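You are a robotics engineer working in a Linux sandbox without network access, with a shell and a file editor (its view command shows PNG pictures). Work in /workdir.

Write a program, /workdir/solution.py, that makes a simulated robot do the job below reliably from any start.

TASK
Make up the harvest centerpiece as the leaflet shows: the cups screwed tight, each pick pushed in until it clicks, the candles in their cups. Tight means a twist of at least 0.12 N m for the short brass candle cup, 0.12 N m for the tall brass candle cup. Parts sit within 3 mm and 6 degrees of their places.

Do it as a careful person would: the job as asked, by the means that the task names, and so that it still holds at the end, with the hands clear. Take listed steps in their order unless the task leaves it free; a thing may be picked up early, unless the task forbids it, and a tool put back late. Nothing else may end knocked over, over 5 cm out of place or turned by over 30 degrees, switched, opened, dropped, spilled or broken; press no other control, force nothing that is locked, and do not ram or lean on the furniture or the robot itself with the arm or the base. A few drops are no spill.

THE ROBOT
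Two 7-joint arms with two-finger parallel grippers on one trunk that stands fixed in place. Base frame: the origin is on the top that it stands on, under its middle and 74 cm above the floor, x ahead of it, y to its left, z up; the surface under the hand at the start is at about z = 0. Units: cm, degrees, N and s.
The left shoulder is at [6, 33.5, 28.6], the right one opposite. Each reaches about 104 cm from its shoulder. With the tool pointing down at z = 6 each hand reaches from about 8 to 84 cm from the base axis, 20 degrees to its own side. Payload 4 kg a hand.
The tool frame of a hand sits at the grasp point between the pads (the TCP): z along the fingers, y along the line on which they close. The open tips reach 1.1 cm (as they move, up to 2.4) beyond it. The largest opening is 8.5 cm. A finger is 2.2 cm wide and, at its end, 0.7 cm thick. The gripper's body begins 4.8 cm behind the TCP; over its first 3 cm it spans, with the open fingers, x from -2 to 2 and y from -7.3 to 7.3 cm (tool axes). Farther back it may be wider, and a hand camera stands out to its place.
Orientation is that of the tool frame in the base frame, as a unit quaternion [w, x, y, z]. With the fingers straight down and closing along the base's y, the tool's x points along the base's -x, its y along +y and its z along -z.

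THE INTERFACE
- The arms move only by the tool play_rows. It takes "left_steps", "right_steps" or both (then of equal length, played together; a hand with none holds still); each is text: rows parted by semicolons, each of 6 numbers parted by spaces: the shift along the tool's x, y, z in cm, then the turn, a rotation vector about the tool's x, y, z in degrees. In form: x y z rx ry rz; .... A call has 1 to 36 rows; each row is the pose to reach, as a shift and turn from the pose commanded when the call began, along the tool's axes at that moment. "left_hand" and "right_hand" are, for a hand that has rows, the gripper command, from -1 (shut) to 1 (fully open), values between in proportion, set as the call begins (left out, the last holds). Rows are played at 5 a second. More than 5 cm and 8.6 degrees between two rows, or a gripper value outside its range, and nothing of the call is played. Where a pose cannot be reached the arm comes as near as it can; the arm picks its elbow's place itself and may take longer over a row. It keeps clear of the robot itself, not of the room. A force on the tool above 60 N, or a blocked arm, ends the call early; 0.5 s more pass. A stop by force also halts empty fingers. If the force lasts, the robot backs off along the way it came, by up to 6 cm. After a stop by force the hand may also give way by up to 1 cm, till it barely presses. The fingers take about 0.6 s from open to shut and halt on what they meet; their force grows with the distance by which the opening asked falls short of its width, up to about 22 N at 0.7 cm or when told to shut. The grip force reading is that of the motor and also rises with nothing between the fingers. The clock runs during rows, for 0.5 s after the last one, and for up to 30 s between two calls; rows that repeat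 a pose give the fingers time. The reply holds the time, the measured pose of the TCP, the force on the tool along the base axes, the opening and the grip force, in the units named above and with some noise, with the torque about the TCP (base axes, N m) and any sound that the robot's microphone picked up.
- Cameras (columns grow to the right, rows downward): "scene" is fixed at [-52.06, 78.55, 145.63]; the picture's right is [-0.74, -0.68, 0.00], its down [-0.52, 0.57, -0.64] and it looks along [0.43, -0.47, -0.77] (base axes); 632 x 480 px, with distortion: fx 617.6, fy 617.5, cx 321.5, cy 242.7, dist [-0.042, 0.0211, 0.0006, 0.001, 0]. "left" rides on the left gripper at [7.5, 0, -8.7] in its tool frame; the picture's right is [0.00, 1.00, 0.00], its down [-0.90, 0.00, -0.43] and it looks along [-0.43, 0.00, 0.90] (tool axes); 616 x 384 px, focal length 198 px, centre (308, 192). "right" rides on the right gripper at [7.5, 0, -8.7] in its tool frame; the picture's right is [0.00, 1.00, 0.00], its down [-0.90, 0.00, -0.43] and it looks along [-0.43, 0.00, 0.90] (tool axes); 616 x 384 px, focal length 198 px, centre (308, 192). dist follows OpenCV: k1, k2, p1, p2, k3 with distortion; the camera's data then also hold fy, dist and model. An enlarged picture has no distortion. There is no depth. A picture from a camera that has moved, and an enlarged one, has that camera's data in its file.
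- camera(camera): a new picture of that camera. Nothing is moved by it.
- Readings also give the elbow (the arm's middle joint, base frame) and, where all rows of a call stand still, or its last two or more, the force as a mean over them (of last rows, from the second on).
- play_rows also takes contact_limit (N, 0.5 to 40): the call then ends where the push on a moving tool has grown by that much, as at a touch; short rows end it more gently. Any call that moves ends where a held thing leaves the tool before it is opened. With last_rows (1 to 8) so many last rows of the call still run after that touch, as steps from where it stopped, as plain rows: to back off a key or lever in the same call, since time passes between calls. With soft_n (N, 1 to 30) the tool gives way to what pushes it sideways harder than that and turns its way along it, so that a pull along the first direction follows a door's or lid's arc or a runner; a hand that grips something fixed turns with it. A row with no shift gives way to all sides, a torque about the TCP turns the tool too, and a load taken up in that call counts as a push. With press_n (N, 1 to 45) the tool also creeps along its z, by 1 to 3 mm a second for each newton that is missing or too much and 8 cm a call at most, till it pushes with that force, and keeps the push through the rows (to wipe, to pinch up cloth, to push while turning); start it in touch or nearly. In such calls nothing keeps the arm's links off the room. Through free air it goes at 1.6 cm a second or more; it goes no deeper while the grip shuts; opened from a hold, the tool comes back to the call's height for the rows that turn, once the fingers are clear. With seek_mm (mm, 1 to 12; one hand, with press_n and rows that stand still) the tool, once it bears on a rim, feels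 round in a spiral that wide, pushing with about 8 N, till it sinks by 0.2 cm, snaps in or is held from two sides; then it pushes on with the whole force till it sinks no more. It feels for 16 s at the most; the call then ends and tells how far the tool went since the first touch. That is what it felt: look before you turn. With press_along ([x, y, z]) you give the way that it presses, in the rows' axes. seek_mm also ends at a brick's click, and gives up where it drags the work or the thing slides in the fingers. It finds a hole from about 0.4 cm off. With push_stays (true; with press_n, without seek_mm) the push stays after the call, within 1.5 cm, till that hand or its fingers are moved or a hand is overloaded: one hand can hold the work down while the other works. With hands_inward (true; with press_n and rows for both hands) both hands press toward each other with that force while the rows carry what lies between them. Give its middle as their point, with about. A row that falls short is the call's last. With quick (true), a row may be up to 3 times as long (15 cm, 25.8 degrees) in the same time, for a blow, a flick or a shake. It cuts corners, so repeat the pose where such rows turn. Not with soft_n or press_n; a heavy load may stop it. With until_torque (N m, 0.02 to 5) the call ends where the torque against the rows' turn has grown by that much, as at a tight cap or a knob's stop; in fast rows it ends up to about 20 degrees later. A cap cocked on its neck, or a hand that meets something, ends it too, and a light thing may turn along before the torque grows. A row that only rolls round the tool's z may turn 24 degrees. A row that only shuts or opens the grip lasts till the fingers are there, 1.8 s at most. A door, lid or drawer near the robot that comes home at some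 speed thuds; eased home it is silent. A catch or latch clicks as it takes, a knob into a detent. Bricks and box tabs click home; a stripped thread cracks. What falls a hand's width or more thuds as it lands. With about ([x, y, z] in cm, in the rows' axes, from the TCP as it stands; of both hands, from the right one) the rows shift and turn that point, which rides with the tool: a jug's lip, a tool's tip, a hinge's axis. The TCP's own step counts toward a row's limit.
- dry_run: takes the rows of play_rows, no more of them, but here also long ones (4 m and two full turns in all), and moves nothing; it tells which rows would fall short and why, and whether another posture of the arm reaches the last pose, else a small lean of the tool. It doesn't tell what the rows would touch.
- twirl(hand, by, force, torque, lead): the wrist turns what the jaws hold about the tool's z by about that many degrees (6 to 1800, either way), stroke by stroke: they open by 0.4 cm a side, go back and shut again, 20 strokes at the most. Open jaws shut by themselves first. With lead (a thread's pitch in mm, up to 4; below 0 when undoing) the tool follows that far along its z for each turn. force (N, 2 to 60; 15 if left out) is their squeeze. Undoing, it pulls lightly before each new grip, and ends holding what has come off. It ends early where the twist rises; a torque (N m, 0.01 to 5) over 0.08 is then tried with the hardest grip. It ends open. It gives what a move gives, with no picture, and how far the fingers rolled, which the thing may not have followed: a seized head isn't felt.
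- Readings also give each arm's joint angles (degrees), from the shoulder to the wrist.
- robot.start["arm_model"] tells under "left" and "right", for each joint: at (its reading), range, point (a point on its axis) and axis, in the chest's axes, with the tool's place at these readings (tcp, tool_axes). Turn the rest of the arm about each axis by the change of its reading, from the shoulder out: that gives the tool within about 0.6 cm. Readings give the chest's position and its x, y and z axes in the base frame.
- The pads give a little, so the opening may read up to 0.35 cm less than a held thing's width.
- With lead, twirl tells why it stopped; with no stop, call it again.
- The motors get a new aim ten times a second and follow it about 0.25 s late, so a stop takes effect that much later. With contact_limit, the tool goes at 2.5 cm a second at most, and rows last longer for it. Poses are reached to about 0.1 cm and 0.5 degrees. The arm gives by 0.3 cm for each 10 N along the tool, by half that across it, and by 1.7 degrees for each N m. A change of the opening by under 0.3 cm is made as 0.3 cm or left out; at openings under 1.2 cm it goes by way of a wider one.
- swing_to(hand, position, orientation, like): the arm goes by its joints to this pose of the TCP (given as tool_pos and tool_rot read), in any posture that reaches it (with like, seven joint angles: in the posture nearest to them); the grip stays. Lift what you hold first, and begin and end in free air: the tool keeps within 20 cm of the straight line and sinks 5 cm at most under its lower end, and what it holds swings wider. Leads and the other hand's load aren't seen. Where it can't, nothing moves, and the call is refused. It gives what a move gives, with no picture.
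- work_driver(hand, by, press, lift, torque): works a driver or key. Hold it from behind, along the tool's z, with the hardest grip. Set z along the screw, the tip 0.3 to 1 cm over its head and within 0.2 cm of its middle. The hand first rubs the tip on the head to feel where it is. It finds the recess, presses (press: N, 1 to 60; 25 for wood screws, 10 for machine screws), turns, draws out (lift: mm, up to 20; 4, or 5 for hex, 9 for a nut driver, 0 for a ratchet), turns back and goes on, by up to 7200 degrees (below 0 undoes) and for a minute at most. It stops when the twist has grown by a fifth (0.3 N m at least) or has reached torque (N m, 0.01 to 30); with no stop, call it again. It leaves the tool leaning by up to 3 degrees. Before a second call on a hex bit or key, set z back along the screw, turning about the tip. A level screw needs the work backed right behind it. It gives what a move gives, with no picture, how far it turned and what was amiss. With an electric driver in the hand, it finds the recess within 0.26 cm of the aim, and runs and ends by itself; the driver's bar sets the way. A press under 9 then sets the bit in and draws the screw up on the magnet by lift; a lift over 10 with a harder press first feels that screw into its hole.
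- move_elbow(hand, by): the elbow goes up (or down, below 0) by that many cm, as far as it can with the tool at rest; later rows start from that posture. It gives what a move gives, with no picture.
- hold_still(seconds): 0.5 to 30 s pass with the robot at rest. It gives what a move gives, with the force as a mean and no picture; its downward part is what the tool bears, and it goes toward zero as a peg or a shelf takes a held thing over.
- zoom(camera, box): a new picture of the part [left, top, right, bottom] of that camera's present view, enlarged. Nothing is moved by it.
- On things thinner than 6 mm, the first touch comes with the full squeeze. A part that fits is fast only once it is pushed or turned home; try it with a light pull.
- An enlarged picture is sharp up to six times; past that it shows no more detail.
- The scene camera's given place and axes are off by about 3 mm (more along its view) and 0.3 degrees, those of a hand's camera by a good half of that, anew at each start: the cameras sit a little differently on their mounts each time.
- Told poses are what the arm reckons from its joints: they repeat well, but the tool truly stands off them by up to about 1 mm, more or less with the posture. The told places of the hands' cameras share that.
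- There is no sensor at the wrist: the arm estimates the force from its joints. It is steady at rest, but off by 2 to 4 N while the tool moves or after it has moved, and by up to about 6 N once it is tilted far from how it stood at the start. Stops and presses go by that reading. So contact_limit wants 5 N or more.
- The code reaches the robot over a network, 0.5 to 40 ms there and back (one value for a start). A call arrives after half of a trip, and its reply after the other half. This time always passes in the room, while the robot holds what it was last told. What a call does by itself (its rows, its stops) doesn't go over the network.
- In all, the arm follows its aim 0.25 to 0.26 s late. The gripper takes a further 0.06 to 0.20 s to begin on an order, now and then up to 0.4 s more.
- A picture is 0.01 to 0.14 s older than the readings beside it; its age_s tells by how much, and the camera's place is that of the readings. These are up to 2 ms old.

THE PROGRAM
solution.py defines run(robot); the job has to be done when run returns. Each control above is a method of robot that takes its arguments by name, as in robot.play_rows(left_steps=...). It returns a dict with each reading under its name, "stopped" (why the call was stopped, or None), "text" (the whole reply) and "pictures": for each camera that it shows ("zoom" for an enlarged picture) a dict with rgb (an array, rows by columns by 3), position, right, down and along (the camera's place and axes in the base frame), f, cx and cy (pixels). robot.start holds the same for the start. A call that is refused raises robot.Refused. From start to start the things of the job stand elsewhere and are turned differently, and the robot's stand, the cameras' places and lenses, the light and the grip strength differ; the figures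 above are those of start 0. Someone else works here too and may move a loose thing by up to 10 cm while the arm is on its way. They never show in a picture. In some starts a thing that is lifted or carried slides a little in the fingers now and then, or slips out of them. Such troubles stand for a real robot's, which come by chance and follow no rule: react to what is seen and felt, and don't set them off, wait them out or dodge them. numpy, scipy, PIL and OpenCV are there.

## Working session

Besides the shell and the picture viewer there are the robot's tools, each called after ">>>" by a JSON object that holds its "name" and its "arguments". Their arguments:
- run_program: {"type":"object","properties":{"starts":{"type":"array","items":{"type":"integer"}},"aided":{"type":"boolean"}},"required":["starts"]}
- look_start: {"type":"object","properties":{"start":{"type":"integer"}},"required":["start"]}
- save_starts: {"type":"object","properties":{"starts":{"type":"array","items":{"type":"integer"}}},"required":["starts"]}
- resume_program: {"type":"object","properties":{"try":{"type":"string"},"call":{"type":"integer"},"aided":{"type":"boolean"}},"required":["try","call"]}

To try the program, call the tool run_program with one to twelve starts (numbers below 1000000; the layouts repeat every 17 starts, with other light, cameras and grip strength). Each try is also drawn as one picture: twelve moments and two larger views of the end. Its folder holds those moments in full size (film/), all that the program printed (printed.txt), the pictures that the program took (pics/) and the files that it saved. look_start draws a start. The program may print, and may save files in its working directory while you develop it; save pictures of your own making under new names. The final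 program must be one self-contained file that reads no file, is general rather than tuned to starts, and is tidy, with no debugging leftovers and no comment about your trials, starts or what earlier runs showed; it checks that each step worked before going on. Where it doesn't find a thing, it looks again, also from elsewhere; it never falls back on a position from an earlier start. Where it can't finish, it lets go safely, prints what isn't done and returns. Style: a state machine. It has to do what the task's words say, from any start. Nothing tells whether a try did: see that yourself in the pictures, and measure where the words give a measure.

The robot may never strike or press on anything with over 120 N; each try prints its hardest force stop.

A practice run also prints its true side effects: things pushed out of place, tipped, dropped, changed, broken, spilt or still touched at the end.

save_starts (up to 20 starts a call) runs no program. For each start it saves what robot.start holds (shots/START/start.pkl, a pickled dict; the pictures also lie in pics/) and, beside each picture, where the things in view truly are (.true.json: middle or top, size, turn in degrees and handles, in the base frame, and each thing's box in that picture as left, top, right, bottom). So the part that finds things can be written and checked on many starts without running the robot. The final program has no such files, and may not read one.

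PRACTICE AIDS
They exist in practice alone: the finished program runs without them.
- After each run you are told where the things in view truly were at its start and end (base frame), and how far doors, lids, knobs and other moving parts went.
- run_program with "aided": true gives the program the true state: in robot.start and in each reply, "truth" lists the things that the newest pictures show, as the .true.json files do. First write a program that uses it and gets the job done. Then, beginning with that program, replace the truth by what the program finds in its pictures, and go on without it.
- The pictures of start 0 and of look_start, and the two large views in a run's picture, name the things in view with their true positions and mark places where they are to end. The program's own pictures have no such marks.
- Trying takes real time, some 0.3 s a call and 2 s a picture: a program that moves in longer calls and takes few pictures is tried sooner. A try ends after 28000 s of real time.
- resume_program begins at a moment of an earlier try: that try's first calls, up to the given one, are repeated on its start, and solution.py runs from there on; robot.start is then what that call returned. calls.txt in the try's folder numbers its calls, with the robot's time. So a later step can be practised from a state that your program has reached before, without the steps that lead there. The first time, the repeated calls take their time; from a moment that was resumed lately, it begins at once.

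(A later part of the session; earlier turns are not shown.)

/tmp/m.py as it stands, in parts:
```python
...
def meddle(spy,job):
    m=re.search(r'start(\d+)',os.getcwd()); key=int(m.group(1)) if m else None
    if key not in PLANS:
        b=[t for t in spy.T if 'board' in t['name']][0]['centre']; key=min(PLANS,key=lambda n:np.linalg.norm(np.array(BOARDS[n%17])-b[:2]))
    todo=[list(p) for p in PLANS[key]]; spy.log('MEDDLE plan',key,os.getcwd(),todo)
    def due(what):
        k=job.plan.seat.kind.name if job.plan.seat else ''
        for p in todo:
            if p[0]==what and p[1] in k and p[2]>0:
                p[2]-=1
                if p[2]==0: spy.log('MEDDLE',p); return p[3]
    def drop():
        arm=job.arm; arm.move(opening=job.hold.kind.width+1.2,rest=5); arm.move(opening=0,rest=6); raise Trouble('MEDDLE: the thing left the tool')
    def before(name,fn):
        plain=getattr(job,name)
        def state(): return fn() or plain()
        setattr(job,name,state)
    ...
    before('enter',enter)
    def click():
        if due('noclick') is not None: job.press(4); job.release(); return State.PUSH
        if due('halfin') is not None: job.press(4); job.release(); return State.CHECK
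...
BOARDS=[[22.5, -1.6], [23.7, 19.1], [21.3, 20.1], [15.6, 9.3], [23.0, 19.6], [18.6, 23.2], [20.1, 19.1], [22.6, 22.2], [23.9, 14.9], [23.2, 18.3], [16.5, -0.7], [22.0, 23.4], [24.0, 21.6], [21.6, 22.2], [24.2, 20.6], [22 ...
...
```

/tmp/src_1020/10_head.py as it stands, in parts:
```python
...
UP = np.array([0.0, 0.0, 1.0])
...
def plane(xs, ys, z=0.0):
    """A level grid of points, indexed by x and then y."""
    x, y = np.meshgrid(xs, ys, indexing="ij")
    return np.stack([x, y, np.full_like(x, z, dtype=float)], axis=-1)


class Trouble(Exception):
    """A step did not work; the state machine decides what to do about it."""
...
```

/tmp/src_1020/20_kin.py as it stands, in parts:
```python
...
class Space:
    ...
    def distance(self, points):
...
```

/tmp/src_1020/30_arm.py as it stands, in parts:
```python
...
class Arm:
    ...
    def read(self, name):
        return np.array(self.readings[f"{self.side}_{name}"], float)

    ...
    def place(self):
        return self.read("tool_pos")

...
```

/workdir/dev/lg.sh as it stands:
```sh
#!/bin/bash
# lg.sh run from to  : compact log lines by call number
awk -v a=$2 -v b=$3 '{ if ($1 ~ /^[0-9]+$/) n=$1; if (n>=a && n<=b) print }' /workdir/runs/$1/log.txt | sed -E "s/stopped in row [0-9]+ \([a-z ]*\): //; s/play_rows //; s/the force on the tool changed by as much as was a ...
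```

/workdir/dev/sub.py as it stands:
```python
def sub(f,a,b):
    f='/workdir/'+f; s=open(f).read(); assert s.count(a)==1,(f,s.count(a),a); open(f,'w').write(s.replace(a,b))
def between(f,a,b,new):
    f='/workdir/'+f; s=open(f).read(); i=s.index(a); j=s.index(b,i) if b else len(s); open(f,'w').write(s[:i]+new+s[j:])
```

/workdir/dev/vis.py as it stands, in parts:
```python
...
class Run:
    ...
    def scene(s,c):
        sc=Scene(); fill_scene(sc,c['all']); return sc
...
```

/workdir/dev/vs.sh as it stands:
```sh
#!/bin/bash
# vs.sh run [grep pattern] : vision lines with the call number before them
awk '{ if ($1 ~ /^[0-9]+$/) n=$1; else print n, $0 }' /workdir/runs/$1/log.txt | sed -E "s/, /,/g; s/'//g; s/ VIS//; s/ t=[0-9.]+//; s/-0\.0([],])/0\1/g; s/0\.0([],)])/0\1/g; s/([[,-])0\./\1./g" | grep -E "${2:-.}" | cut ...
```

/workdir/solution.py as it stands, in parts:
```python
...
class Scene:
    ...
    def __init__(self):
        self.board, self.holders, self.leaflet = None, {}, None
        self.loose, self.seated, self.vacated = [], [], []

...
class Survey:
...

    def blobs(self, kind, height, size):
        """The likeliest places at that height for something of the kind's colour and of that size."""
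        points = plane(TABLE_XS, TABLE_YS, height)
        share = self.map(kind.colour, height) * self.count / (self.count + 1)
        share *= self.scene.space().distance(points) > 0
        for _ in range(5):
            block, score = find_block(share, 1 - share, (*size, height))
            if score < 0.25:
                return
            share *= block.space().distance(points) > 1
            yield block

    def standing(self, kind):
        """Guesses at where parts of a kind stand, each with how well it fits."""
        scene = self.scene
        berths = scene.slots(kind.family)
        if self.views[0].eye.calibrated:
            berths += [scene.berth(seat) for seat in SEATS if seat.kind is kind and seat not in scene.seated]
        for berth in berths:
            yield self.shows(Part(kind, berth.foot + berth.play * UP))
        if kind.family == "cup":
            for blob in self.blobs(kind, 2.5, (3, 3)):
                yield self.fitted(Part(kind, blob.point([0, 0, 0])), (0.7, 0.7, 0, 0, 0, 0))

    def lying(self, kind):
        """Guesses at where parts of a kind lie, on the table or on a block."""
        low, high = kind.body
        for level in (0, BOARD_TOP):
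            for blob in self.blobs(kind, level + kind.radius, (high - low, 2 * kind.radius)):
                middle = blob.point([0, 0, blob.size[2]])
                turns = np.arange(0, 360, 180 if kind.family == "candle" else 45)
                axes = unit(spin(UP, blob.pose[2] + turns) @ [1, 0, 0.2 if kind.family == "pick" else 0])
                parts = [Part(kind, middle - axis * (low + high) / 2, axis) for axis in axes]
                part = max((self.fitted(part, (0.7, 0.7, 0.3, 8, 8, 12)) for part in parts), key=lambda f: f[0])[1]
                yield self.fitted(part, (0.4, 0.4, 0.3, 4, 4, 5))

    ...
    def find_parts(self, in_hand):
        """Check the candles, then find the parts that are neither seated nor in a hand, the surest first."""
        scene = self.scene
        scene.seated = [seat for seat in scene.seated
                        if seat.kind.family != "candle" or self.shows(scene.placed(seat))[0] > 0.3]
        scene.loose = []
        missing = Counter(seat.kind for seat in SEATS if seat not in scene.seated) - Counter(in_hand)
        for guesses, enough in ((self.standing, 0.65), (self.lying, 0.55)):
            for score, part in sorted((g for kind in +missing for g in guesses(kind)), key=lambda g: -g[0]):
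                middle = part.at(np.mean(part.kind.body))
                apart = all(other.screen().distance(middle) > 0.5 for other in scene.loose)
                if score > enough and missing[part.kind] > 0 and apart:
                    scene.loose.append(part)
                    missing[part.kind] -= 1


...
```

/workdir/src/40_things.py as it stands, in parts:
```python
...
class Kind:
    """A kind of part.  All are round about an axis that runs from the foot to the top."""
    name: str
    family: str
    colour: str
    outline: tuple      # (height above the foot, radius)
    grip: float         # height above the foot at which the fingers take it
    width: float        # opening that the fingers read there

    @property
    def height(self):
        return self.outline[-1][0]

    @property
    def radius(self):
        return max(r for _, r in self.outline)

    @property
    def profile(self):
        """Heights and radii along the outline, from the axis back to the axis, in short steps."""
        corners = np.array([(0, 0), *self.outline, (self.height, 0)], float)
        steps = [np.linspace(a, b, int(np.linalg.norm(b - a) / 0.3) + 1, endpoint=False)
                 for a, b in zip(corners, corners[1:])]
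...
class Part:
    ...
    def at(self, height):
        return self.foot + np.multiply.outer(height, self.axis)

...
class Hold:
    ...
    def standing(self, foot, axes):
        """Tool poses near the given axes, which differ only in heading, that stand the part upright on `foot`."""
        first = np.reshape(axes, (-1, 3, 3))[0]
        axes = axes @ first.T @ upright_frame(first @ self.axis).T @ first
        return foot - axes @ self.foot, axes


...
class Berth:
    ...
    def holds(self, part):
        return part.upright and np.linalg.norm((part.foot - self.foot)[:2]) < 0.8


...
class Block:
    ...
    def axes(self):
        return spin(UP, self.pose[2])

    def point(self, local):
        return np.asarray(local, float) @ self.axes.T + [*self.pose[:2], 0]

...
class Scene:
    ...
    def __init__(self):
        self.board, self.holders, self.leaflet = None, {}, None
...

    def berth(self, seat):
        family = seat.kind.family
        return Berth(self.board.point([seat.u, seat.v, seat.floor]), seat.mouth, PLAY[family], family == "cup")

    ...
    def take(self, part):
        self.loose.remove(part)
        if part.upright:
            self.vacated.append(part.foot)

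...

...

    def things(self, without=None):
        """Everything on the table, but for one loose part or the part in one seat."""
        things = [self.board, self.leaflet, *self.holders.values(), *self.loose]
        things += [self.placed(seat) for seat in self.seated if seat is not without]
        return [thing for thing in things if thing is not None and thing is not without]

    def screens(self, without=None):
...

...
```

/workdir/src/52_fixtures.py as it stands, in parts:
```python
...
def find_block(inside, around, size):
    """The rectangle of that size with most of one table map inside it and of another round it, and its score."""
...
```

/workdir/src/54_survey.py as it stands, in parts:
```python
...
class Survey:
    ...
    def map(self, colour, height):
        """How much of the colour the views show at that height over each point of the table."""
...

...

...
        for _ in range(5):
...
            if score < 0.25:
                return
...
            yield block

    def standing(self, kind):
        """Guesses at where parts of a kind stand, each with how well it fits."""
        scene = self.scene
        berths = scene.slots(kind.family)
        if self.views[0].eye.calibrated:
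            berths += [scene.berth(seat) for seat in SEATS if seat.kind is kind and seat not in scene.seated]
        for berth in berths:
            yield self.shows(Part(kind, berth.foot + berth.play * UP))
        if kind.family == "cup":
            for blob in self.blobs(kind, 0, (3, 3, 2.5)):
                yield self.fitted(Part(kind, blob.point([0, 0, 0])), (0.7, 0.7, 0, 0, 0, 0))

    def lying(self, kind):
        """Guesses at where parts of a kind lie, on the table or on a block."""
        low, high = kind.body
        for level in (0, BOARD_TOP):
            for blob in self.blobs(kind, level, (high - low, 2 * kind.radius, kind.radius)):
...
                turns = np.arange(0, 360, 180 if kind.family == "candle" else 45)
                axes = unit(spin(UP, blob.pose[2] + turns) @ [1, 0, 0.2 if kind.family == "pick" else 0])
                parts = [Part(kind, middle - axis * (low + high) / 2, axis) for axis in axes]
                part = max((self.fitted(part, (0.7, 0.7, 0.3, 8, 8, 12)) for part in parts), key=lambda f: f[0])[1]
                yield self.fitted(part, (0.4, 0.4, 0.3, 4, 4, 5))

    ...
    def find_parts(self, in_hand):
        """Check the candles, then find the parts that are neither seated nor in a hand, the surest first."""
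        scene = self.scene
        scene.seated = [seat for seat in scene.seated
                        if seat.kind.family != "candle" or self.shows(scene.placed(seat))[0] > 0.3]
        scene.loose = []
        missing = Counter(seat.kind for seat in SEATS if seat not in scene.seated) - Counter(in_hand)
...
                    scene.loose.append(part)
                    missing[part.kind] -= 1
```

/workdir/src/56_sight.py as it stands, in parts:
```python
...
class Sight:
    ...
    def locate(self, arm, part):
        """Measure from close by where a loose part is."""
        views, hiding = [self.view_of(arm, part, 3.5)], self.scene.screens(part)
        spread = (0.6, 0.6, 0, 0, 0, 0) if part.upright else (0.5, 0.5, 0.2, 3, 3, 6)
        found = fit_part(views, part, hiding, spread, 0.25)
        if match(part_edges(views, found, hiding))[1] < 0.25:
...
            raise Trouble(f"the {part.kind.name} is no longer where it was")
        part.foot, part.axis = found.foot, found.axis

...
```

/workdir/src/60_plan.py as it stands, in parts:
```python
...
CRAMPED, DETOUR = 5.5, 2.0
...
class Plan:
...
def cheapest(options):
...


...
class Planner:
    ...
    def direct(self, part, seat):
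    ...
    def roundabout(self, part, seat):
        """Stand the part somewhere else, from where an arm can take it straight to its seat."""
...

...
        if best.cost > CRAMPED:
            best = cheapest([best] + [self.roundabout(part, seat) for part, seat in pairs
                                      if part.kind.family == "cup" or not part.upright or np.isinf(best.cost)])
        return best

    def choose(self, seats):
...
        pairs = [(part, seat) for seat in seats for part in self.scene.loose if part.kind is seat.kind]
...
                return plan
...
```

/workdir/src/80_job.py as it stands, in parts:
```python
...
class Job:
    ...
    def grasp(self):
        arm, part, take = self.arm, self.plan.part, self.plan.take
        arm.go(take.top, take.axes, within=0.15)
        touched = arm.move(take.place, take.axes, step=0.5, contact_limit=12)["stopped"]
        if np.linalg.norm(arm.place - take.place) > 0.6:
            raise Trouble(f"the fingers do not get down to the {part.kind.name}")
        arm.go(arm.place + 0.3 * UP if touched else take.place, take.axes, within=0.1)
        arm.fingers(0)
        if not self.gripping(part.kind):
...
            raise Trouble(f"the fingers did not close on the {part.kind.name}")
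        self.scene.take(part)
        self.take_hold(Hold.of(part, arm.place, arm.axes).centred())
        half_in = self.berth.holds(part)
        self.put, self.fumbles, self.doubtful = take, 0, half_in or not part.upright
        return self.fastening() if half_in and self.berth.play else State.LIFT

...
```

```bash
cd /workdir; export OMP_NUM_THREADS=1; grep -n "np.arange(-7, 63" src/52_fixtures.py | cut -c1-80; cat > /tmp/ed.py <<'EOF'
exec(open('/workdir/dev/sub.py').read())
S='src/54_survey.py'
between(S,'    def blobs(self, kind, height, size):','    def standing(self, kind):','''    def blobs(self, kind, level, size):
        """The likeliest places for something of the kind's colour and of that size that rests at that level."""
        space, points = self.scene.space(), plane(TABLE_XS, TABLE_YS, level + size[2])
        share = self.map(kind.colour, level + size[2]) * self.count / (self.count + 1)
        share *= (space.distance(points) > 0) & (space.distance(points - size[2] * UP) < 2.5)
        for _ in range(5):
            block, score = find_block(share, 1 - share, size)
            if score < 0.25:
                return
            share *= block.space().distance(points * [1, 1, 0]) > 1
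            yield block

''')
sub(S,'self.blobs(kind, 2.5, (3, 3))','self.blobs(kind, 0, (3, 3, 2.5))')
sub(S,'''self.blobs(kind, level + kind.radius, (high - low, 2 * kind.radius)):
                middle = blob.point([0, 0, blob.size[2]])''','''self.blobs(kind, level, (high - low, 2 * kind.radius, kind.radius)):
                middle = blob.point([0, 0, level + kind.radius])''')
between(S,'        for guesses, enough in','', '''        for guesses in (self.standing, self.lying):
            rated = [(score - 0.1 * scene.doubts(part), part) for kind in +missing for score, part in guesses(kind)]
            for score, part in sorted(rated, key=lambda guess: -guess[0]):
                if score > 0.63 and missing[part.kind] > 0 and scene.has_room_for(part):
                    scene.loose.append(part)
                    missing[part.kind] -= 1
''')
T='src/40_things.py'
sub(T,'self.loose, self.seated, self.vacated = [], [], []','self.loose, self.seated, self.vacated, self.refuted = [], [], [], []')
sub(T,'''    def things(self, without=None):''','''    def doubts(self, part):
        """How often such a part was sought in vain at this place."""
        return sum(other.kind is part.kind and np.linalg.norm(other.middle - part.middle) < 2.5
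                   for other in self.refuted)

    def has_room_for(self, part):
        return self.screens().distance(part.at(np.linspace(*part.kind.body, 7)[2:])).min() > 0.2

    def things(self, without=None):''')
sub(T,'''    @property
    def upright(self):''','''    @property
    def middle(self):
        return self.at(np.mean(self.kind.body))

    @property
    def upright(self):''')
sub('src/56_sight.py','''            raise Trouble(f"the {part.kind.name} is no longer where it was")''','''            self.scene.refuted.append(part)
            raise Trouble(f"the {part.kind.name} is no longer where it was")''')
sub('src/80_job.py','''            raise Trouble(f"the fingers did not close''','''            self.scene.refuted.append(part)
            raise Trouble(f"the fingers did not close''')
between('src/60_plan.py','    def choose(self, seats):','','''    def easiest(self, pairs):
        """The cheapest plan that brings one of the parts to the seat that it is paired with."""
        best = cheapest([Plan()] + [self.direct(part, seat) for part, seat in pairs])
        if best.cost > CRAMPED:
            best = cheapest([best] + [self.roundabout(part, seat) for part, seat in pairs
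                                      if part.kind.family == "cup" or not part.upright or np.isinf(best.cost)])
        return best

    def choose(self, seats):
        """A plan to fill one of the seats; a part that is half in or has fallen goes first."""
        pairs = [(part, seat) for seat in seats for part in self.scene.loose if part.kind is seat.kind]
        for group in ([(part, seat) for part, seat in pairs if self.scene.berth(seat).holds(part)],
                      [(part, seat) for part, seat in pairs if not part.upright],
                      [(part, seat) for part, seat in pairs if part.upright]):
            plan = self.easiest(group)
            if np.isfinite(plan.cost):
                return plan
        return Plan(seat=seats[0])
''')
EOF
python3 /tmp/ed.py; sed -i "s/if s>0.45 or err(p)<2: out/if (s>0.5 and sc.has_room_for(p)) or err(p)<2: out/; s/'TRUE %.1f'%err(p)/'TRUE %.1f %d'%(err(p),sc.has_room_for(p))/" dev/evallying.py
(timeout 560 python3 dev/evallying.py 019_start27:4,6,7 016_start25:1 > /tmp/l1.txt 2>&1 &); timeout 560 python3 dev/evallying.py 019_start28:2,3,5 019_start32:2 > /tmp/l2.txt 2>&1; sleep 15; cat /tmp/l1.txt /tmp/l2.txt | sed "s/'//g; s/, /,/g"
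```

```text
5:TABLE_XS, TABLE_YS = np.arange(-7, 63, 0.5), np.arange(-62, 85, 0.5)
019_start27 4 t93 [(0.94,cream ,TRUE 0.1 1),(0.89,cream ,TRUE 0.3 1),(0.8,cream ,[2,72,3]),(0.71,cream ,[23,66,1]),(0.56,short ,[15,9,4]),(0.54,yellow,[16,10,4]),(0.54,cream ,[5,66,1]),(0.53,short ,[16,2,5])]
019_start27 6 t130 [(1.04,cream ,TRUE 0.1 1),(1.03,cream ,TRUE 0.1 1),(0.62,cream ,[18,66,1]),(0.62,cream ,[32,65,2]),(0.57,cream ,[4,66,1])]
019_start27 7 t137 [(0.98,cream ,TRUE 0.2 1),(0.98,cream ,TRUE 0.3 1),(0.63,cream ,[37,66,1]),(0.62,cream ,[23,66,1]),(0.61,cream ,[8,66,1]),(0.57,tall c,[17,1,4]),(0.51,yellow,[16,8,4])]
019_start28 2 t99 [(1.08,leaf p,TRUE 0.1 1),(0.62,cream ,[53,-46,0]),(0.56,cream ,[36,-46,0])]
019_start28 3 t109 [(0.94,leaf p,[59,74,2]),(0.75,pink p,TRUE 0.3 1),(0.6,cream ,[18,-46,1]),(0.59,cream ,[53,-46,0]),(0.55,cream ,[38,-46,0])]
019_start28 5 t111 [(0.68,cream ,[23,-46,1]),(0.64,cream ,[42,-46,1]),(0.63,cream ,[50,-46,1]),(0.57,cream ,[7,-46,1]),(0.51,cream ,[47,-12,0])]
019_start32 2 t130 [(0.91,orange,TRUE 0.3 1),(0.57,cream ,[38,-45,1]),(0.56,cream ,[19,-46,1])]
```

```bash
cd /workdir; export OMP_NUM_THREADS=1; cat > /tmp/ed.py <<'EOF'
exec(open('/workdir/dev/sub.py').read())
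sub('src/60_plan.py','''            best = cheapest([best] + [self.roundabout(part, seat) for part, seat in pairs
                                      if part.kind.family == "cup" or not part.upright or np.isinf(best.cost)])''','''            best = cheapest([best] + [self.roundabout(part, seat) for part, seat in pairs
                                      if (part.kind.family == "cup" or not part.upright or np.isinf(best.cost))
                                      and not self.scene.berth(seat).holds(part)])''')
sub('dev/meddle.py',"    def click():","""    def grasp():
        d=due('graspoff')
        if d is not None: job.plan.take.place=job.plan.take.place+job.plan.take.axes@[d,0,0]
        d=due('graspblind')
        if d is not None:
            v=job.plan.take.axes@[d,0,0]; job.plan.take.place=job.plan.take.place+v; job.plan.part.foot=job.plan.part.foot+v
    before('grasp',grasp)
    def click():""")
sub('dev/meddle.py',"    if key not in PLANS:\n        b=[t for t in spy.T if 'board' in t['name']][0]['centre']; key=min(PLANS,key=lambda n:np.linalg.norm(np.array(BOARDS[n%17])-b[:2]))\n    todo=[list(p) for p in PLANS[key]]","    todo=[list(p) for p in PLANS.get(key,[])]")
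EOF
python3 /tmp/ed.py; timeout 300 python3 dev/fake.py 10 14; cat > /tmp/plans.py <<'EOF'
PLANS={36:[('graspoff','short',1,0.4),('graspblind','tall',1,0.45)],48:[('graspblind','short',1,-0.45),('graspoff','tall',1,-0.4)]}
EOF
cat dev/meddle.py /tmp/plans.py > /tmp/m.py; dev/build.sh dev /tmp/m.py
```

```text
start 10 the centerpiece is done
calls 362 cpu 21 troubles 0
  sim time 945
start 14 the centerpiece is done
calls 363 cpu 23 troubles 0
  sim time 956
1950 solution.py
```

>>> {"name": "run_program", "arguments": {"starts": [35,36,37,39,40,41,47,48,50], "aided": true}}

```text
start 35: the program ran to its end; ended at 1144 s after 445 calls; force stops 0; side effects: none; picture: runs/020_start35/film.png
truly, at the start (base frame, cm): centerpiece board middle [23.7, 19.1, 1.9], turned -105.0 degrees; cream taper candle middle [25.5, -10.4, 7.4], turned -116.0 degrees; red taper candle middle [23.0, -15.4, 7.4], turned -116.0 degrees; cream taper candle middle [28.0, -5.4, 7.4], turned -116.0 degrees; short brass candle cup middle [5.1, 8.1, 2.1], turned -56.0 degrees; tall brass candle cup middle [1.5, -16.3, 3.3], turned -115.0 degrees; short brass candle cup middle [9.4, -5.9, 2.1], turned -85.0 degrees; orange velvet pumpkin pick middle [25.5, 48.1, 4.3], turned -88.0 degrees; pink peony pick middle [18.5, 54.7, 4.0], turned -88.0 degrees; yellow velvet pumpkin pick middle [25.3, 54.9, 4.3], turned -88.0 degrees; purple peony pick middle [18.7, 47.9, 4.0], turned -88.0 degrees; green leaf pick middle [32.1, 55.1, 5.2], turned -88.0 degrees; green leaf pick middle [32.3, 48.3, 5.2], turned -88.0 degrees; centerpiece leaflet middle [50.0, 13.9, 13.3], turned -77.0 degrees; pick holder middle [25.4, 51.5, 1.4], turned -88.0 degrees; taper holder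 middle [25.5, -10.4, 1.3], turned -116.0 degrees
truly, at the end (base frame, cm): centerpiece board middle [23.7, 19.1, 1.9], turned -105.0 degrees; cream taper candle middle [29.0, 30.1, 12.4], turned -46.0 degrees; red taper candle middle [25.8, 18.5, 14.8], turned -66.0 degrees; cream taper candle middle [22.7, 6.9, 12.4], turned -106.0 degrees; short brass candle cup middle [29.0, 30.1, 5.1], turned -73.0 degrees; tall brass candle cup middle [25.9, 18.5, 6.3], turned 6.0 degrees; short brass candle cup middle [22.7, 6.9, 5.1], turned -34.0 degrees; orange velvet pumpkin pick middle [24.7, 33.3, 4.5], turned -159.0 degrees; pink peony pick middle [22.3, 24.4, 4.2], turned 172.0 degrees; yellow velvet pumpkin pick middle [19.8, 15.3, 4.5], turned -118.0 degrees; purple peony pick middle [17.4, 6.3, 4.2], turned -18.0 degrees; green leaf pick middle [24.8, 12.6, 5.4], turned 141.0 degrees; green leaf pick middle [27.9, 24.2, 5.4], turned -168.0 degrees
the centerpiece is done
calls 445 cpu 73 troubles 0

start 36: the program ran to its end; ended at 1124 s after 438 calls; force stops 0; side effects: none; picture: runs/020_start36/film.png
truly, at the start (base frame, cm): centerpiece board middle [21.3, 20.1, 1.9], turned -94.0 degrees; cream taper candle middle [23.5, -10.1, 7.4], turned -97.0 degrees; red taper candle middle [22.8, -15.7, 7.4], turned -97.0 degrees; cream taper candle middle [24.2, -4.6, 7.4], turned -97.0 degrees; short brass candle cup middle [15.2, -1.1, 2.1], turned -82.0 degrees; tall brass candle cup middle [6.4, -12.2, 3.3], turned -116.0 degrees; short brass candle cup middle [15.9, -13.3, 2.1], turned -117.0 degrees; orange velvet pumpkin pick middle [19.3, 48.9, 4.3], turned -114.0 degrees; pink peony pick middle [15.9, 57.9, 4.0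], turned -114.0 degrees; yellow velvet pumpkin pick middle [22.1, 55.1, 4.3], turned -114.0 degrees; purple peony pick middle [13.1, 51.7, 4.0], turned -114.0 degrees; green leaf pick middle [28.3, 52.2, 5.2], turned -114.0 degrees; green leaf pick middle [25.5, 46.1, 5.2], turned -114.0 degrees; centerpiece leaflet middle [47.5, 10.5, 13.3], turned -103.0 degrees; taper holder middle [23.5, -10.1, 1.3], turned -97.0 degrees; pick holder middle [20.7, 52.0, 1.4], turned -114.0 degrees
truly, at the end (base frame, cm): centerpiece board middle [21.4, 20.1, 1.9], turned -94.0 degrees; cream taper candle middle [24.5, 32.0, 12.4], turned -155.0 degrees; red taper candle middle [23.6, 19.9, 14.8], turned -57.0 degrees; cream taper candle middle [22.9, 8.0, 12.4], turned -87.0 degrees; short brass candle cup middle [24.4, 32.0, 5.1], turned -80.0 degrees; tall brass candle cup middle [23.6, 20.0, 6.3], turned -13.0 degrees; short brass candle cup middle [22.8, 8.0, 5.1], turned -62.0 degrees; orange velvet pumpkin pick middle [19.6, 34.3, 4.5], turned -74.0 degrees; pink peony pick middle [18.9, 25.0, 4.2], turned 146.0 degrees; yellow velvet pumpkin pick middle [18.3, 15.6, 4.5], turned -134.0 degrees; purple peony pick middle [17.7, 6.4, 4.2], turned 175.0 degrees; green leaf pick middle [23.7, 14.0, 5.4], turned 145.0 degrees; green leaf pick middle [24.5, 25.9, 5.4], turned -105.0 degrees
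the cream candle is not seen in the fingers
the centerpiece is done
calls 438 cpu 70 troubles 1

start 37: the program ran to its end; ended at 1171 s after 474 calls; force stops 0; side effects: none; picture: runs/020_start37/film.png
truly, at the start (base frame, cm): centerpiece board middle [15.6, 9.3, 1.9], turned -96.0 degrees; cream taper candle middle [27.2, -21.9, 7.4], turned -85.0 degrees; red taper candle middle [27.7, -27.5, 7.4], turned -85.0 degrees; cream taper candle middle [26.7, -16.3, 7.4], turned -85.0 degrees; short brass candle cup middle [4.7, -13.9, 2.1], turned -86.0 degrees; tall brass candle cup middle [7.5, -20.5, 3.3], turned -61.0 degrees; short brass candle cup middle [12.9, -22.1, 2.1], turned -70.0 degrees; orange velvet pumpkin pick middle [22.1, 40.7, 4.3], turned -128.0 degrees; pink peony pick middle [20.9, 50.2, 4.0], turned -128.0 degrees; yellow velvet pumpkin pick middle [26.2, 46.1, 4.3], turned -128.0 degrees; purple peony pick middle [16.7, 44.9, 4.0], turned -128.0 degrees; green leaf pick middle [31.6, 41.9, 5.2], turned -128.0 degrees; green leaf pick middle [27.5, 36.5, 5.2], turned -128.0 degrees; centerpiece leaflet middle [47.0, 2.2, 13.3], turned -78.0 degrees; pick holder middle [24.2, 43.4, 1.4], turned -128.0 degrees; taper holder middle [27.2, -21.9, 1.3], turned -85.0 degrees
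truly, at the end (base frame, cm): centerpiece board middle [15.5, 9.3, 1.9], turned -95.0 degrees; cream taper candle middle [18.7, 21.0, 12.4], turned -125.0 degrees; red taper candle middle [17.7, 9.1, 14.8], turned -75.0 degrees; cream taper candle middle [16.6, -2.9, 12.4], turned -98.0 degrees; short brass candle cup middle [16.6, -2.9, 5.1], turned -14.0 degrees; tall brass candle cup middle [17.7, 9.1, 6.3], turned -99.0 degrees; short brass candle cup middle [18.8, 21.0, 5.1], turned -49.0 degrees; orange velvet pumpkin pick middle [14.0, 23.5, 4.5], turned -87.0 degrees; pink peony pick middle [13.1, 14.2, 4.2], turned 122.0 degrees; yellow velvet pumpkin pick middle [12.3, 4.8, 4.5], turned -38.0 degrees; purple peony pick middle [11.4, -4.4, 4.2], turned 172.0 degrees; green leaf pick middle [17.6, 3.0, 5.4], turned 133.0 degrees; green leaf pick middle [18.7, 15.0, 5.4], turned 5.0 degrees
the purple peony does not go in
the centerpiece is done
calls 474 cpu 72 troubles 1

start 39: the program ran to its end; ended at 1204 s after 469 calls; force stops 0; side effects: none; picture: runs/020_start39/film.png
truly, at the start (base frame, cm): centerpiece board middle [18.6, 23.2, 1.9], turned -93.0 degrees; cream taper candle middle [27.2, -14.5, 7.4], turned -88.0 degrees; red taper candle middle [27.4, -20.1, 7.4], turned -88.0 degrees; cream taper candle middle [27.1, -8.9, 7.4], turned -88.0 degrees; short brass candle cup middle [14.0, -0.2, 2.1], turned -75.0 degrees; tall brass candle cup middle [20.4, -22.4, 3.3], turned -91.0 degrees; short brass candle cup middle [4.7, -11.1, 2.1], turned -123.0 degrees; orange velvet pumpkin pick middle [27.7, 49.0, 4.3], turned -94.0 degrees; yellow velvet pumpkin pick middle [28.2, 55.8, 4.3], turned -94.0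 degrees; purple peony pick middle [21.0, 49.5, 4.0], turned -94.0 degrees; green leaf pick middle [35.0, 55.3, 5.2], turned -94.0 degrees; green leaf pick middle [34.5, 48.5, 5.2], turned -94.0 degrees; centerpiece leaflet middle [53.4, 17.2, 13.3], turned -90.0 degrees; taper holder middle [27.2, -14.5, 1.3], turned -88.0 degrees; pick holder middle [28.0, 52.4, 1.4], turned -94.0 degrees
truly, at the end (base frame, cm): centerpiece board middle [18.7, 23.3, 1.9], turned -92.0 degrees; cream taper candle middle [21.4, 35.2, 12.4], turned 162.0 degrees; red taper candle middle [20.8, 23.1, 14.8], turned -129.0 degrees; cream taper candle middle [20.3, 11.2, 12.4], turned -78.0 degrees; short brass candle cup middle [20.4, 11.2, 5.1], turned -32.0 degrees; tall brass candle cup middle [20.9, 23.2, 6.3], turned -58.0 degrees; short brass candle cup middle [21.4, 35.2, 5.1], turned -51.0 degrees; orange velvet pumpkin pick middle [16.5, 37.4, 4.5], turned 15.0 degrees; pink peony pick middle [16.1, 28.1, 4.2], turned 159.0 degrees; yellow velvet pumpkin pick middle [15.7, 18.7, 4.5], turned -104.0 degrees; purple peony pick middle [15.3, 9.4, 4.2], turned -174.0 degrees; green leaf pick middle [21.1, 17.1, 5.4], turned 155.0 degrees; green leaf pick middle [21.6, 29.1, 5.4], turned -165.0 degrees
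the centerpiece is done
calls 463 cpu 65 troubles 0

start 40: the program ran to its end; ended at 1178 s after 487 calls; force stops 0; side effects: none; picture: runs/020_start40/film.png
truly, at the start (base frame, cm): centerpiece board middle [20.1, 19.1, 1.9], turned -88.0 degrees; cream taper candle middle [27.3, -9.3, 7.4], turned -63.0 degrees; red taper candle middle [29.8, -14.3, 7.4], turned -63.0 degrees; cream taper candle middle [24.8, -4.2, 7.4], turned -63.0 degrees; short brass candle cup middle [10.1, 4.2, 2.1], turned -113.0 degrees; tall brass candle cup middle [5.2, -6.4, 3.3], turned -84.0 degrees; short brass candle cup middle [16.8, -12.1, 2.1], turned -58.0 degrees; orange velvet pumpkin pick middle [21.4, 47.0, 4.3], turned -126.0 degrees; pink peony pick middle [19.9, 56.5, 4.0], turned -126.0 degrees; yellow velvet pumpkin pick middle [25.4, 52.5, 4.3], turned -126.0 degrees; green leaf pick middle [30.9, 48.5, 5.2], turned -126.0 degrees; green leaf pick middle [26.9, 43.0, 5.2], turned -126.0 degrees; centerpiece leaflet middle [50.8, 11.5, 13.3], turned -96.0 degrees; taper holder middle [27.3, -9.3, 1.3], turned -63.0 degrees; pick holder middle [23.4, 49.8, 1.4], turned -126.0 degrees
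truly, at the end (base frame, cm): centerpiece board middle [20.1, 19.0, 1.9], turned -88.0 degrees; cream taper candle middle [21.9, 31.1, 12.4], turned -94.0 degrees; red taper candle middle [22.2, 19.1, 14.8], turned -43.0 degrees; cream taper candle middle [22.6, 7.1, 12.4], turned -53.0 degrees; short brass candle cup middle [21.9, 31.1, 5.1], turned -110.0 degrees; tall brass candle cup middle [22.3, 19.1, 6.3], turned -22.0 degrees; short brass candle cup middle [22.7, 7.1, 5.1], turned 4.0 degrees; orange velvet pumpkin pick middle [16.8, 32.9, 4.5], turned -66.0 degrees; pink peony pick middle [17.1, 23.7, 4.2], turned 144.0 degrees; yellow velvet pumpkin pick middle [17.4, 14.3, 4.5], turned -125.0 degrees; purple peony pick middle [17.7, 5.0, 4.2], turned 173.0 degrees; green leaf pick middle [23.0, 13.1, 5.4], turned 145.0 degrees; green leaf pick middle [22.6, 25.1, 5.4], turned -125.0 degrees
the leaf pick does not go in
the centerpiece is done
calls 487 cpu 68 troubles 1

start 41: the program ran to its end; ended at 1129 s after 446 calls; force stops 0; side effects: none; picture: runs/020_start41/film.png
truly, at the start (base frame, cm): centerpiece board middle [22.6, 22.2, 1.9], turned -96.0 degrees; cream taper candle middle [20.3, -11.0, 7.4], turned -93.0 degrees; red taper candle middle [20.0, -16.5, 7.4], turned -93.0 degrees; cream taper candle middle [20.6, -5.4, 7.4], turned -93.0 degrees; short brass candle cup middle [11.4, 5.8, 2.1], turned -108.0 degrees; tall brass candle cup middle [7.2, -19.6, 3.3], turned -80.0 degrees; short brass candle cup middle [7.4, -11.1, 2.1], turned -121.0 degrees; orange velvet pumpkin pick middle [27.5, 48.3, 4.3], turned -77.0 degrees; pink peony pick middle [19.3, 53.5, 4.0], turned -77.0 degrees;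 yellow velvet pumpkin pick middle [26.0, 54.9, 4.3], turned -77.0 degrees; purple peony pick middle [20.8, 46.8, 4.0], turned -77.0 degrees; green leaf pick middle [32.6, 56.4, 5.2], turned -77.0 degrees; green leaf pick middle [34.1, 49.8, 5.2], turned -77.0 degrees; centerpiece leaflet middle [49.5, 19.1, 13.3], turned -105.0 degrees; taper holder middle [20.3, -11.0, 1.3], turned -93.0 degrees; pick holder middle [26.7, 51.6, 1.4], turned -77.0 degrees
truly, at the end (base frame, cm): centerpiece board middle [22.8, 22.2, 1.9], turned -97.0 degrees; cream taper candle middle [26.3, 33.9, 12.4], turned -13.0 degrees; red taper candle middle [24.9, 22.0, 14.8], turned -43.0 degrees; cream taper candle middle [23.5, 10.1, 12.4], turned -73.0 degrees; short brass candle cup middle [23.6, 10.1, 5.1], turned -116.0 degrees; tall brass candle cup middle [24.9, 22.0, 6.3], turned 13.0 degrees; short brass candle cup middle [26.3, 33.9, 5.1], turned -48.0 degrees; orange velvet pumpkin pick middle [21.6, 36.5, 4.5], turned -57.0 degrees; pink peony pick middle [20.5, 27.2, 4.2], turned -177.0 degrees; yellow velvet pumpkin pick middle [19.4, 17.9, 4.5], turned -117.0 degrees; purple peony pick middle [18.4, 8.7, 4.2], turned 2.0 degrees; green leaf pick middle [24.8, 16.0, 5.4], turned 144.0 degrees; green leaf pick middle [26.1, 27.9, 5.4], turned -146.0 degrees
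the centerpiece is done
calls 446 cpu 71 troubles 0

start 47: the program ran to its end; ended at 1168 s after 466 calls; force stops 0; side effects: none; picture: runs/020_start47/film.png
truly, at the start (base frame, cm): centerpiece board middle [21.6, 22.2, 1.9], turned -95.0 degrees; cream taper candle middle [25.0, -6.5, 7.4], turned -77.0 degrees; red taper candle middle [26.2, -12.0, 7.4], turned -77.0 degrees; cream taper candle middle [23.7, -1.1, 7.4], turned -77.0 degrees; short brass candle cup middle [4.7, 8.2, 2.1], turned -53.0 degrees; tall brass candle cup middle [13.7, -19.9, 3.3], turned -74.0 degrees; short brass candle cup middle [10.9, -4.4, 2.1], turned -78.0 degrees; orange velvet pumpkin pick middle [17.0, 48.6, 4.3], turned -97.0 degrees; pink peony pick middle [11.0, 56.2, 4.0], turned -97.0 degrees; yellow velvet pumpkin pick middle [17.8, 55.4, 4.3], turned -97.0 degrees; purple peony pick middle [10.2, 49.4, 4.0], turned -97.0 degrees; green leaf pick middle [24.5, 54.6, 5.2], turned -97.0 degrees; green leaf pick middle [23.8, 47.9, 5.2], turned -97.0 degrees; centerpiece leaflet middle [48.4, 22.3, 13.3], turned -73.0 degrees; pick holder middle [17.4, 52.0, 1.4], turned -97.0 degrees; taper holder middle [25.0, -6.5, 1.3], turned -77.0 degrees
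truly, at the end (base frame, cm): centerpiece board middle [21.6, 22.3, 1.9], turned -96.0 degrees; cream taper candle middle [25.0, 34.1, 12.4], turned -127.0 degrees; red taper candle middle [23.8, 22.1, 14.8], turned -37.0 degrees; cream taper candle middle [22.6, 10.1, 12.4], turned -68.0 degrees; short brass candle cup middle [22.6, 10.1, 5.1], turned -70.0 degrees; tall brass candle cup middle [23.8, 22.1, 6.3], turned -12.0 degrees; short brass candle cup middle [25.0, 34.0, 5.1], turned 24.0 degrees; orange velvet pumpkin pick middle [20.2, 36.5, 4.5], turned -67.0 degrees; pink peony pick middle [19.3, 27.2, 4.2], turned 153.0 degrees; yellow velvet pumpkin pick middle [18.4, 17.9, 4.5], turned -127.0 degrees; purple peony pick middle [17.4, 8.6, 4.2], turned -177.0 degrees; green leaf pick middle [23.7, 16.1, 5.4], turned 144.0 degrees; green leaf pick middle [24.9, 28.0, 5.4], turned 174.0 degrees
the centerpiece is done
calls 466 cpu 78 troubles 0

start 48: the program ran to its end; ended at 1344 s after 526 calls; force stops 0; side effects: none; picture: runs/020_start48/film.png
truly, at the start (base frame, cm): centerpiece board middle [24.2, 20.6, 1.9], turned -94.0 degrees; cream taper candle middle [31.1, -12.7, 7.4], turned -103.0 degrees; red taper candle middle [29.9, -18.2, 7.4], turned -103.0 degrees; cream taper candle middle [32.4, -7.3, 7.4], turned -103.0 degrees; short brass candle cup middle [9.6, 4.7, 2.1], turned -95.0 degrees; short brass candle cup middle [21.2, -10.8, 2.1], turned -116.0 degrees; orange velvet pumpkin pick middle [21.3, 49.1, 4.3], turned -93.0 degrees; pink peony pick middle [14.9, 56.3, 4.0], turned -93.0 degrees; yellow velvet pumpkin pick middle [21.7, 55.9, 4.3], turned -93.0 degrees; purple peony pick middle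 [14.6, 49.5, 4.0], turned -93.0 degrees; green leaf pick middle [28.5, 55.6, 5.2], turned -93.0 degrees; green leaf pick middle [28.1, 48.8, 5.2], turned -93.0 degrees; centerpiece leaflet middle [47.4, 20.1, 13.3], turned -87.0 degrees; taper holder middle [31.1, -12.7, 1.3], turned -103.0 degrees; pick holder middle [21.5, 52.5, 1.4], turned -93.0 degrees
truly, at the end (base frame, cm): centerpiece board middle [24.2, 20.6, 1.9], turned -94.0 degrees; cream taper candle middle [27.3, 32.4, 12.4], turned 27.0 degrees; red taper candle middle [26.5, 20.5, 14.8], turned -63.0 degrees; cream taper candle middle [25.6, 8.5, 12.4], turned -83.0 degrees; short brass candle cup middle [27.3, 32.4, 5.1], turned -104.0 degrees; tall brass candle cup middle [26.4, 20.5, 6.3], turned -71.0 degrees; short brass candle cup middle [25.5, 8.5, 5.1], turned 131.0 degrees; orange velvet pumpkin pick middle [22.5, 34.8, 4.5], turned -133.0 degrees; pink peony pick middle [21.8, 25.5, 4.2], turned 167.0 degrees; yellow velvet pumpkin pick middle [21.1, 16.2, 4.5], turned -133.0 degrees; purple peony pick middle [20.4, 6.9, 4.2], turned -162.0 degrees; green leaf pick middle [26.5, 14.5, 5.4], turned 147.0 degrees; green leaf pick middle [27.4, 26.4, 5.4], turned -173.0 degrees
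the short cup is not tight after 160 degrees
the short cup does not come off its stud
the short cup is no longer where it was
the centerpiece is done
calls 525 cpu 130 troubles 3

start 50: the program ran to its end; ended at 1907 s after 898 calls; force stops 0; side effects: none; picture: runs/020_start50/film.png
truly, at the start (base frame, cm): centerpiece board middle [24.4, 19.8, 1.9], turned -72.0 degrees; cream taper candle middle [34.1, -10.4, 7.4], turned -98.0 degrees; red taper candle middle [33.3, -16.0, 7.4], turned -98.0 degrees; cream taper candle middle [34.8, -4.9, 7.4], turned -98.0 degrees; short brass candle cup middle [9.0, -4.0, 2.1], turned -68.0 degrees; tall brass candle cup middle [22.0, -9.2, 3.3], turned -63.0 degrees; short brass candle cup middle [24.7, -15.5, 2.1], turned -112.0 degrees; orange velvet pumpkin pick middle [32.1, 46.7, 4.3], turned -82.0 degrees; pink peony pick middle [24.4, 52.5, 4.0], turned -82.0 degrees; yellow velvet pumpkin pick middle [31.1, 53.5, 4.3], turned -82.0 degrees; purple peony pick middle [25.4, 45.8, 4.0], turned -82.0 degrees; green leaf pick middle [37.8, 54.5, 5.2], turned -82.0 degrees; green leaf pick middle [38.8, 47.7, 5.2], turned -82.0 degrees; pick holder middle [31.6, 50.1, 1.4], turned -82.0 degrees; centerpiece leaflet middle [52.8, 12.4, 13.3], turned -83.0 degrees; taper holder middle [34.1, -10.4, 1.3], turned -98.0 degrees
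truly, at the end (base frame, cm): centerpiece board middle [24.4, 19.8, 1.9], turned -73.0 degrees; cream taper candle middle [34.1, -10.6, 7.4], turned -114.0 degrees; red taper candle middle [26.5, 20.4, 14.8], turned -71.0 degrees; cream taper candle middle [30.1, 9.0, 12.4], turned -88.0 degrees; short brass candle cup middle [22.9, 31.9, 5.1], turned -25.0 degrees; tall brass candle cup middle [26.5, 20.4, 6.3], turned -52.0 degrees; short brass candle cup middle [30.1, 9.0, 5.1], turned -80.0 degrees; orange velvet pumpkin pick middle [17.5, 32.3, 4.5], turned 39.0 degrees; pink peony pick middle [20.3, 23.4, 4.2], turned -161.0 degrees; yellow velvet pumpkin pick middle [23.1, 14.4, 4.5], turned -92.0 degrees; purple peony pick middle [25.9, 5.6, 4.2], turned 90.0 degrees; green leaf pick middle [28.8, 14.8, 5.4], turned 157.0 degrees; green leaf pick middle [25.2, 26.3, 5.4], turned -131.0 degrees
the orange pumpkin does not go in
the orange pumpkin does not go in
the orange pumpkin does not go in
the orange pumpkin needs a new grip
the cream candle is not seen in the fingers
the cream candle is not seen in the fingers
the cream candle is not seen in the fingers
the cream candle needs a new grip
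the cream candle is not seen in the fingers
the cream candle is not seen in the fingers
the cream candle is not seen in the fingers
the cream candle needs a new grip
the cream candle is not seen in the fingers
the cream candle is not seen in the fingers
the cream candle is not seen in the fingers
the cream candle needs a new grip
not done: cream candle
calls 889 cpu 138 troubles 16
```

```bash
cd /workdir; for s in 37 40 50; do echo "== $s"; dev/vs.sh 020_start$s 'held|measure_board|TROUBLE|locate' 170 | grep -B5 -A3 'does not go in' | awk '!s[$0]++' | head -26; done; echo; dev/vs.sh 020_start50 'held.*(cream|FAILED)' 150 | head -8;  dev/vs.sh 020_start36 'held.*(cream|FAILED)' 150
```

```text
== 37
249 measure_board 5 [.03,-.07,-.48] was [-.04,-.1,-.39] [[.46,.41]]
264 locate purple peony ([.1,.04,0],0,0)  [[.65,.56]]
270 held purple peony ([.09,-.06,-.17],0,.2) was ([.09,-.06,-.01],0,.2) dfoot [.09,0,.13]  [[.47,.38]]
275 held purple peony ([.02,-.04,-.13],0,.1) was ([.02,-.04,-.15],0,.1) dfoot [-.01,0,-.02]  [[.45,.37]]
276 measure_board 8 [-.01,-.03,.01] was [.03,-.07,-.48] [[.56,.42]]
320 TROUBLE the purple peony does not go in
325 held purple peony ([-.02,-.02,-.05],0,.2) was ([.03,-.02,-.14],0,.1) dfoot [-.02,0,-.1]  [[.48,.38]]
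326 measure_board 8 [-.04,-.01,.1] was [-.01,-.03,.01] [[.55,.44]]
346 locate pink peony ([.02,.11,0],0,0)  [[.73,.52]]
== 40
194 measure_board 4 [0,.13,.02] was [.16,.03,-.04] [[.52,.46]]
210 locate leaf pick ([-.11,-.08,0],0,0)  [[.65,.43]]
216 held leaf pick ([-.2,-.05,-.01],0,.2) was ([-.2,-.05,.03],0,.2) dfoot [.02,0,.03]  [[.64,.36]]
220 held leaf pick ([-.14,-.08,-.06],0,.2) was ([-.14,-.08,-.07],0,.2) dfoot [0,0,-.01]  [[.65,.32]]
221 measure_board 3 [.14,-.05,.13] was [0,.13,.02] [[.49,.4]]
265 TROUBLE the leaf pick does not go in
270 held leaf pick ([-.08,-.08,-.11],0,.2) was ([-.19,-.08,0],0,.1) dfoot [-.06,0,.14]  [[.65,.33]]
271 measure_board 3 [.17,-.05,.14] was [.14,-.05,.13] [[.48,.41]]
286 locate orange pumpkin ([-.09,-.04,-.05],0,0)  [[.55,.52]]
== 50
193 measure_board 3 [-.04,-.02,.57] was [-.07,-.02,.69] [[.46,.37]]
209 locate orange pumpkin ([.12,.02,-.05],0,0)  [[.58,.52]]
215 held orange pumpkin ([.14,0,.01],0,.3) was ([.14,0,.04],0,.3) dfoot [.02,0,.03]  [[.63,.32]]
222 held orange pumpkin ([.06,.02,-.13],0,.1) was ([.06,.02,-.04],0,.1) dfoot [.05,0,.08]  [[.5,.3]]
223 measure_board 6 [.11,.12,.3] was [-.04,.08,.57] [[.47,.45]]
267 TROUBLE the orange pumpkin does not go in
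272 held orange pumpkin ([.12,-.06,-.2],0,.3) was ([.04,-.06,-.19],0,.1) dfoot [-.09,0,.06]  [[.54,.32]]
273 measure_board 6 [.08,.16,.41] was [.11,.12,.3] [[.49,.42]]
319 TROUBLE the orange pumpkin does not go in
324 held orange pumpkin ([.21,-.03,-.24],1,.4) was ([.2,-.03,-.2],1,.2) dfoot [.03,0,.03]  [[.53,.34]]
325 measure_board 6 [.07,.04,.34] was [.08,.06,.41] [[.48,.43]]
375 TROUBLE the orange pumpkin does not go in
376 TROUBLE the orange pumpkin needs a new grip
383 held orange pumpkin ([.18,-.03,-.18],1,.7) was ([.21,-.03,-.24],1,.3) dfoot [.06,0,-.1]  [[.63,.34]]
390 locate orange pumpkin ([.08,-.09,-.05],0,0)  [[.58,.52]]

521 held cream candle ([.03,-.03,-.18],0,.3) was ([.03,-.03,-.02],0,.3) dfoot [.03,0,.16]  [[.37,.24]]
525 held cream candle ([-.02,.03,-.06],0,.2) was ([-.02,.03,-.2],0,.2) dfoot [-.02,0,-.14]  [[.47,.31]]
570 held cream candle ([-.08,.01,.19],1,.1) was ([-.08,.01,-.04],1,.1) dfoot [-.04,0,-.22]  [[.48,.37]]
576 held FAILED the cream candle is not seen in the fingers [[.38,.01]]
606 held FAILED the cream candle is not seen in the fingers [[.42,.03]]
634 held FAILED the cream candle is not seen in the fingers [[.43,.02]]
662 held cream candle ([-.27,.06,.19],1,.3) was ([-.19,.06,.19],1,.4) dfoot [.03,0,0]  [[.5,.28]]
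681 held cream candle ([-.13,.07,-.01],0,.2) was ([-.13,.07,.01],0,.2) dfoot [0,0,.02]  [[.49,.32]]
340 held cream candle ([-.01,-.06,-.15],0,.2) was ([-.01,-.06,0],0,.2) dfoot [.03,0,.15]  [[.39,.22]]
344 held cream candle ([-.03,.02,-.16],1,0) was ([-.03,.02,-.19],1,0) dfoot [-.01,0,-.03]  [[.48,.16]]
390 held cream candle ([-.15,.01,-.09],0,0) was ([-.15,.01,-.05],0,0) dfoot [.01,0,.04]  [[.36,.18]]
396 held FAILED the cream candle is not seen in the fingers [[.44,.04]]
425 held cream candle ([-.16,.07,-.01],1,1.5) was ([-.21,.07,-.05],1,.2) dfoot [-.26,0,0]  [[.45,.11]]
```

```bash
cd /workdir; n=$(dev/vs.sh 020_start48 'not tight' | cut -d' ' -f1); dev/lg.sh 020_start48 48 $((n+6)) 215 | sed -E 's/ q \[[^]]*\]//; s/<genexpr>.//' | grep -vE 'swing_to|zoom|park' | tail -42
```

```text
VIS locate short cup ([-0.01,0.0,0.0],0,0.0)  [[0.55,0.49]] t=0.2
MEDDLE [graspblind,short,0,-0.45]
49 128.0 grasp left  p [21.6,-10.77,8.05] w 4.93 F [-0.2,-1.4,0.6]  
50 130.7 grasp left {contact_limit: 12} p [21.61,-10.72,3.48] w 4.93 F [-0.9,-1.6,1.4]  
51 131.6 grasp left  p [21.62,-10.72,3.58] w 4.93 F [-0.5,0.5,1.4]  
52 133.6 grasp left {left_hand: -1.0} p [21.63,-10.73,3.58] w 2.86 F [-0.3,0.3,1.9]  
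53 135.3 lift left  p [21.63,-10.74,8.19] w 2.86 F [-0.3,-1.1,-1.9]  HELD d=[0.44,0.02,0.01] tilt 0/0
VIS held short cup ([0.44,-0.02,-0.36],0,0.1) was ([0.44,-0.02,0.01],0,0.1) dfoot [-0.0,0.0,0.37]  [[0.36,0.28]] t=0.2
55 137.0 carry.reach left  p [21.68,-10.76,15.2] w 2.86 F [-0.1,1.2,-3.0]  HELD d=[0.38,0.03,-0.35] tilt 0/0
57 142.8 carry.reach left {contact_limit: 15} p [25.55,8.38,10.16] w 2.86 F [-1.7,-0.3,-0.7]  HELD d=[0.46,0.02,-0.39] tilt 0/0
VIS held short cup ([0.46,-0.02,-0.37],0,0.1) was ([0.46,-0.02,-0.39],0,0.1) dfoot [-0.0,-0.0,-0.03]  [[0.38,0.27]] t=0.2
VIS measure_board 1 [0.01,-0.06,-0.22] was [0.01,-0.02,-0.09] [[0.61,0.48]] t=0.3
60 144.8 enter.tap left {contact_limit: 10} p [25.55,8.44,8.39] w 2.86 F [-1.2,-2.7,0.5]  HELD d=[0.42,0.05,-0.33] tilt 0/0
61 145.7 enter.tap left {contact_limit: 10} p [25.55,8.43,8.36] w 2.86 F [-0.9,-2.6,0.6]  HELD d=[0.41,0.05,-0.36] tilt 0/0
62 147.4 enter.tap left {contact_limit: 7} p [25.51,8.41,7.39] w 2.86 F [-0.2,-0.2,2.5] TOUCH HELD d=[0.47,-0.03,-0.34] tilt 0/0
63 149.4 screw.press left {press_n: 5} p [25.51,8.41,7.39] w 2.86 F [-0.5,0.1,5.0]  HELD d=[0.46,-0.03,-0.34] tilt 0/0
64 171.0 screw twirl left {by: 1300} p [25.56,8.38,7.52] w 0.0 F [-1.8,0.6,0.0] fingers rolled: 160.0 | strokes: 2 | stopped: the grip shut on nothing HELD d=[2.82,4.72,1.19] tilt 90/1
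65 173.0 screw twirl left {by: 1300} p [25.56,8.38,7.52] w 0.0 F [-1.8,0.6,0.0] fingers rolled: 0.0 | strokes: 0 | stopped: the jaws are shut,and hold nothing HELD d=[2.82,4.72,1.19] tilt 90
TROUBLE the short cup is not tight after 160 degrees
66 175.1 unscrew twirl left {by: -1300} p [25.56,8.38,7.52] w 0.0 F [-1.9,0.6,0.0] fingers rolled: 0.0 | strokes: 0 | stopped: the jaws are shut,and hold nothing HELD d=[2.82,4.72,1.19] tilt
67 177.1 unscrew twirl left {by: -1300} p [25.56,8.38,7.52] w 0.0 F [-1.8,0.5,0.0] fingers rolled: 0.0 | strokes: 0 | stopped: the jaws are shut,and hold nothing HELD d=[2.82,4.72,1.19] tilt
68 179.1 unscrew twirl left {by: -1300} p [25.56,8.38,7.52] w 0.0 F [-1.9,0.6,0.0] fingers rolled: 0.0 | strokes: 0 | stopped: the jaws are shut,and hold nothing HELD d=[2.82,4.72,1.19] tilt
TROUBLE the short cup does not come off its stud
69 180.8 recover left  p [25.49,8.43,12.53] w 0.0 F [0.2,-1.8,-2.0]  
70 182.3 survey left  p [25.53,8.45,19.49] w 0.0 F [-0.5,0.2,-2.1]  
```

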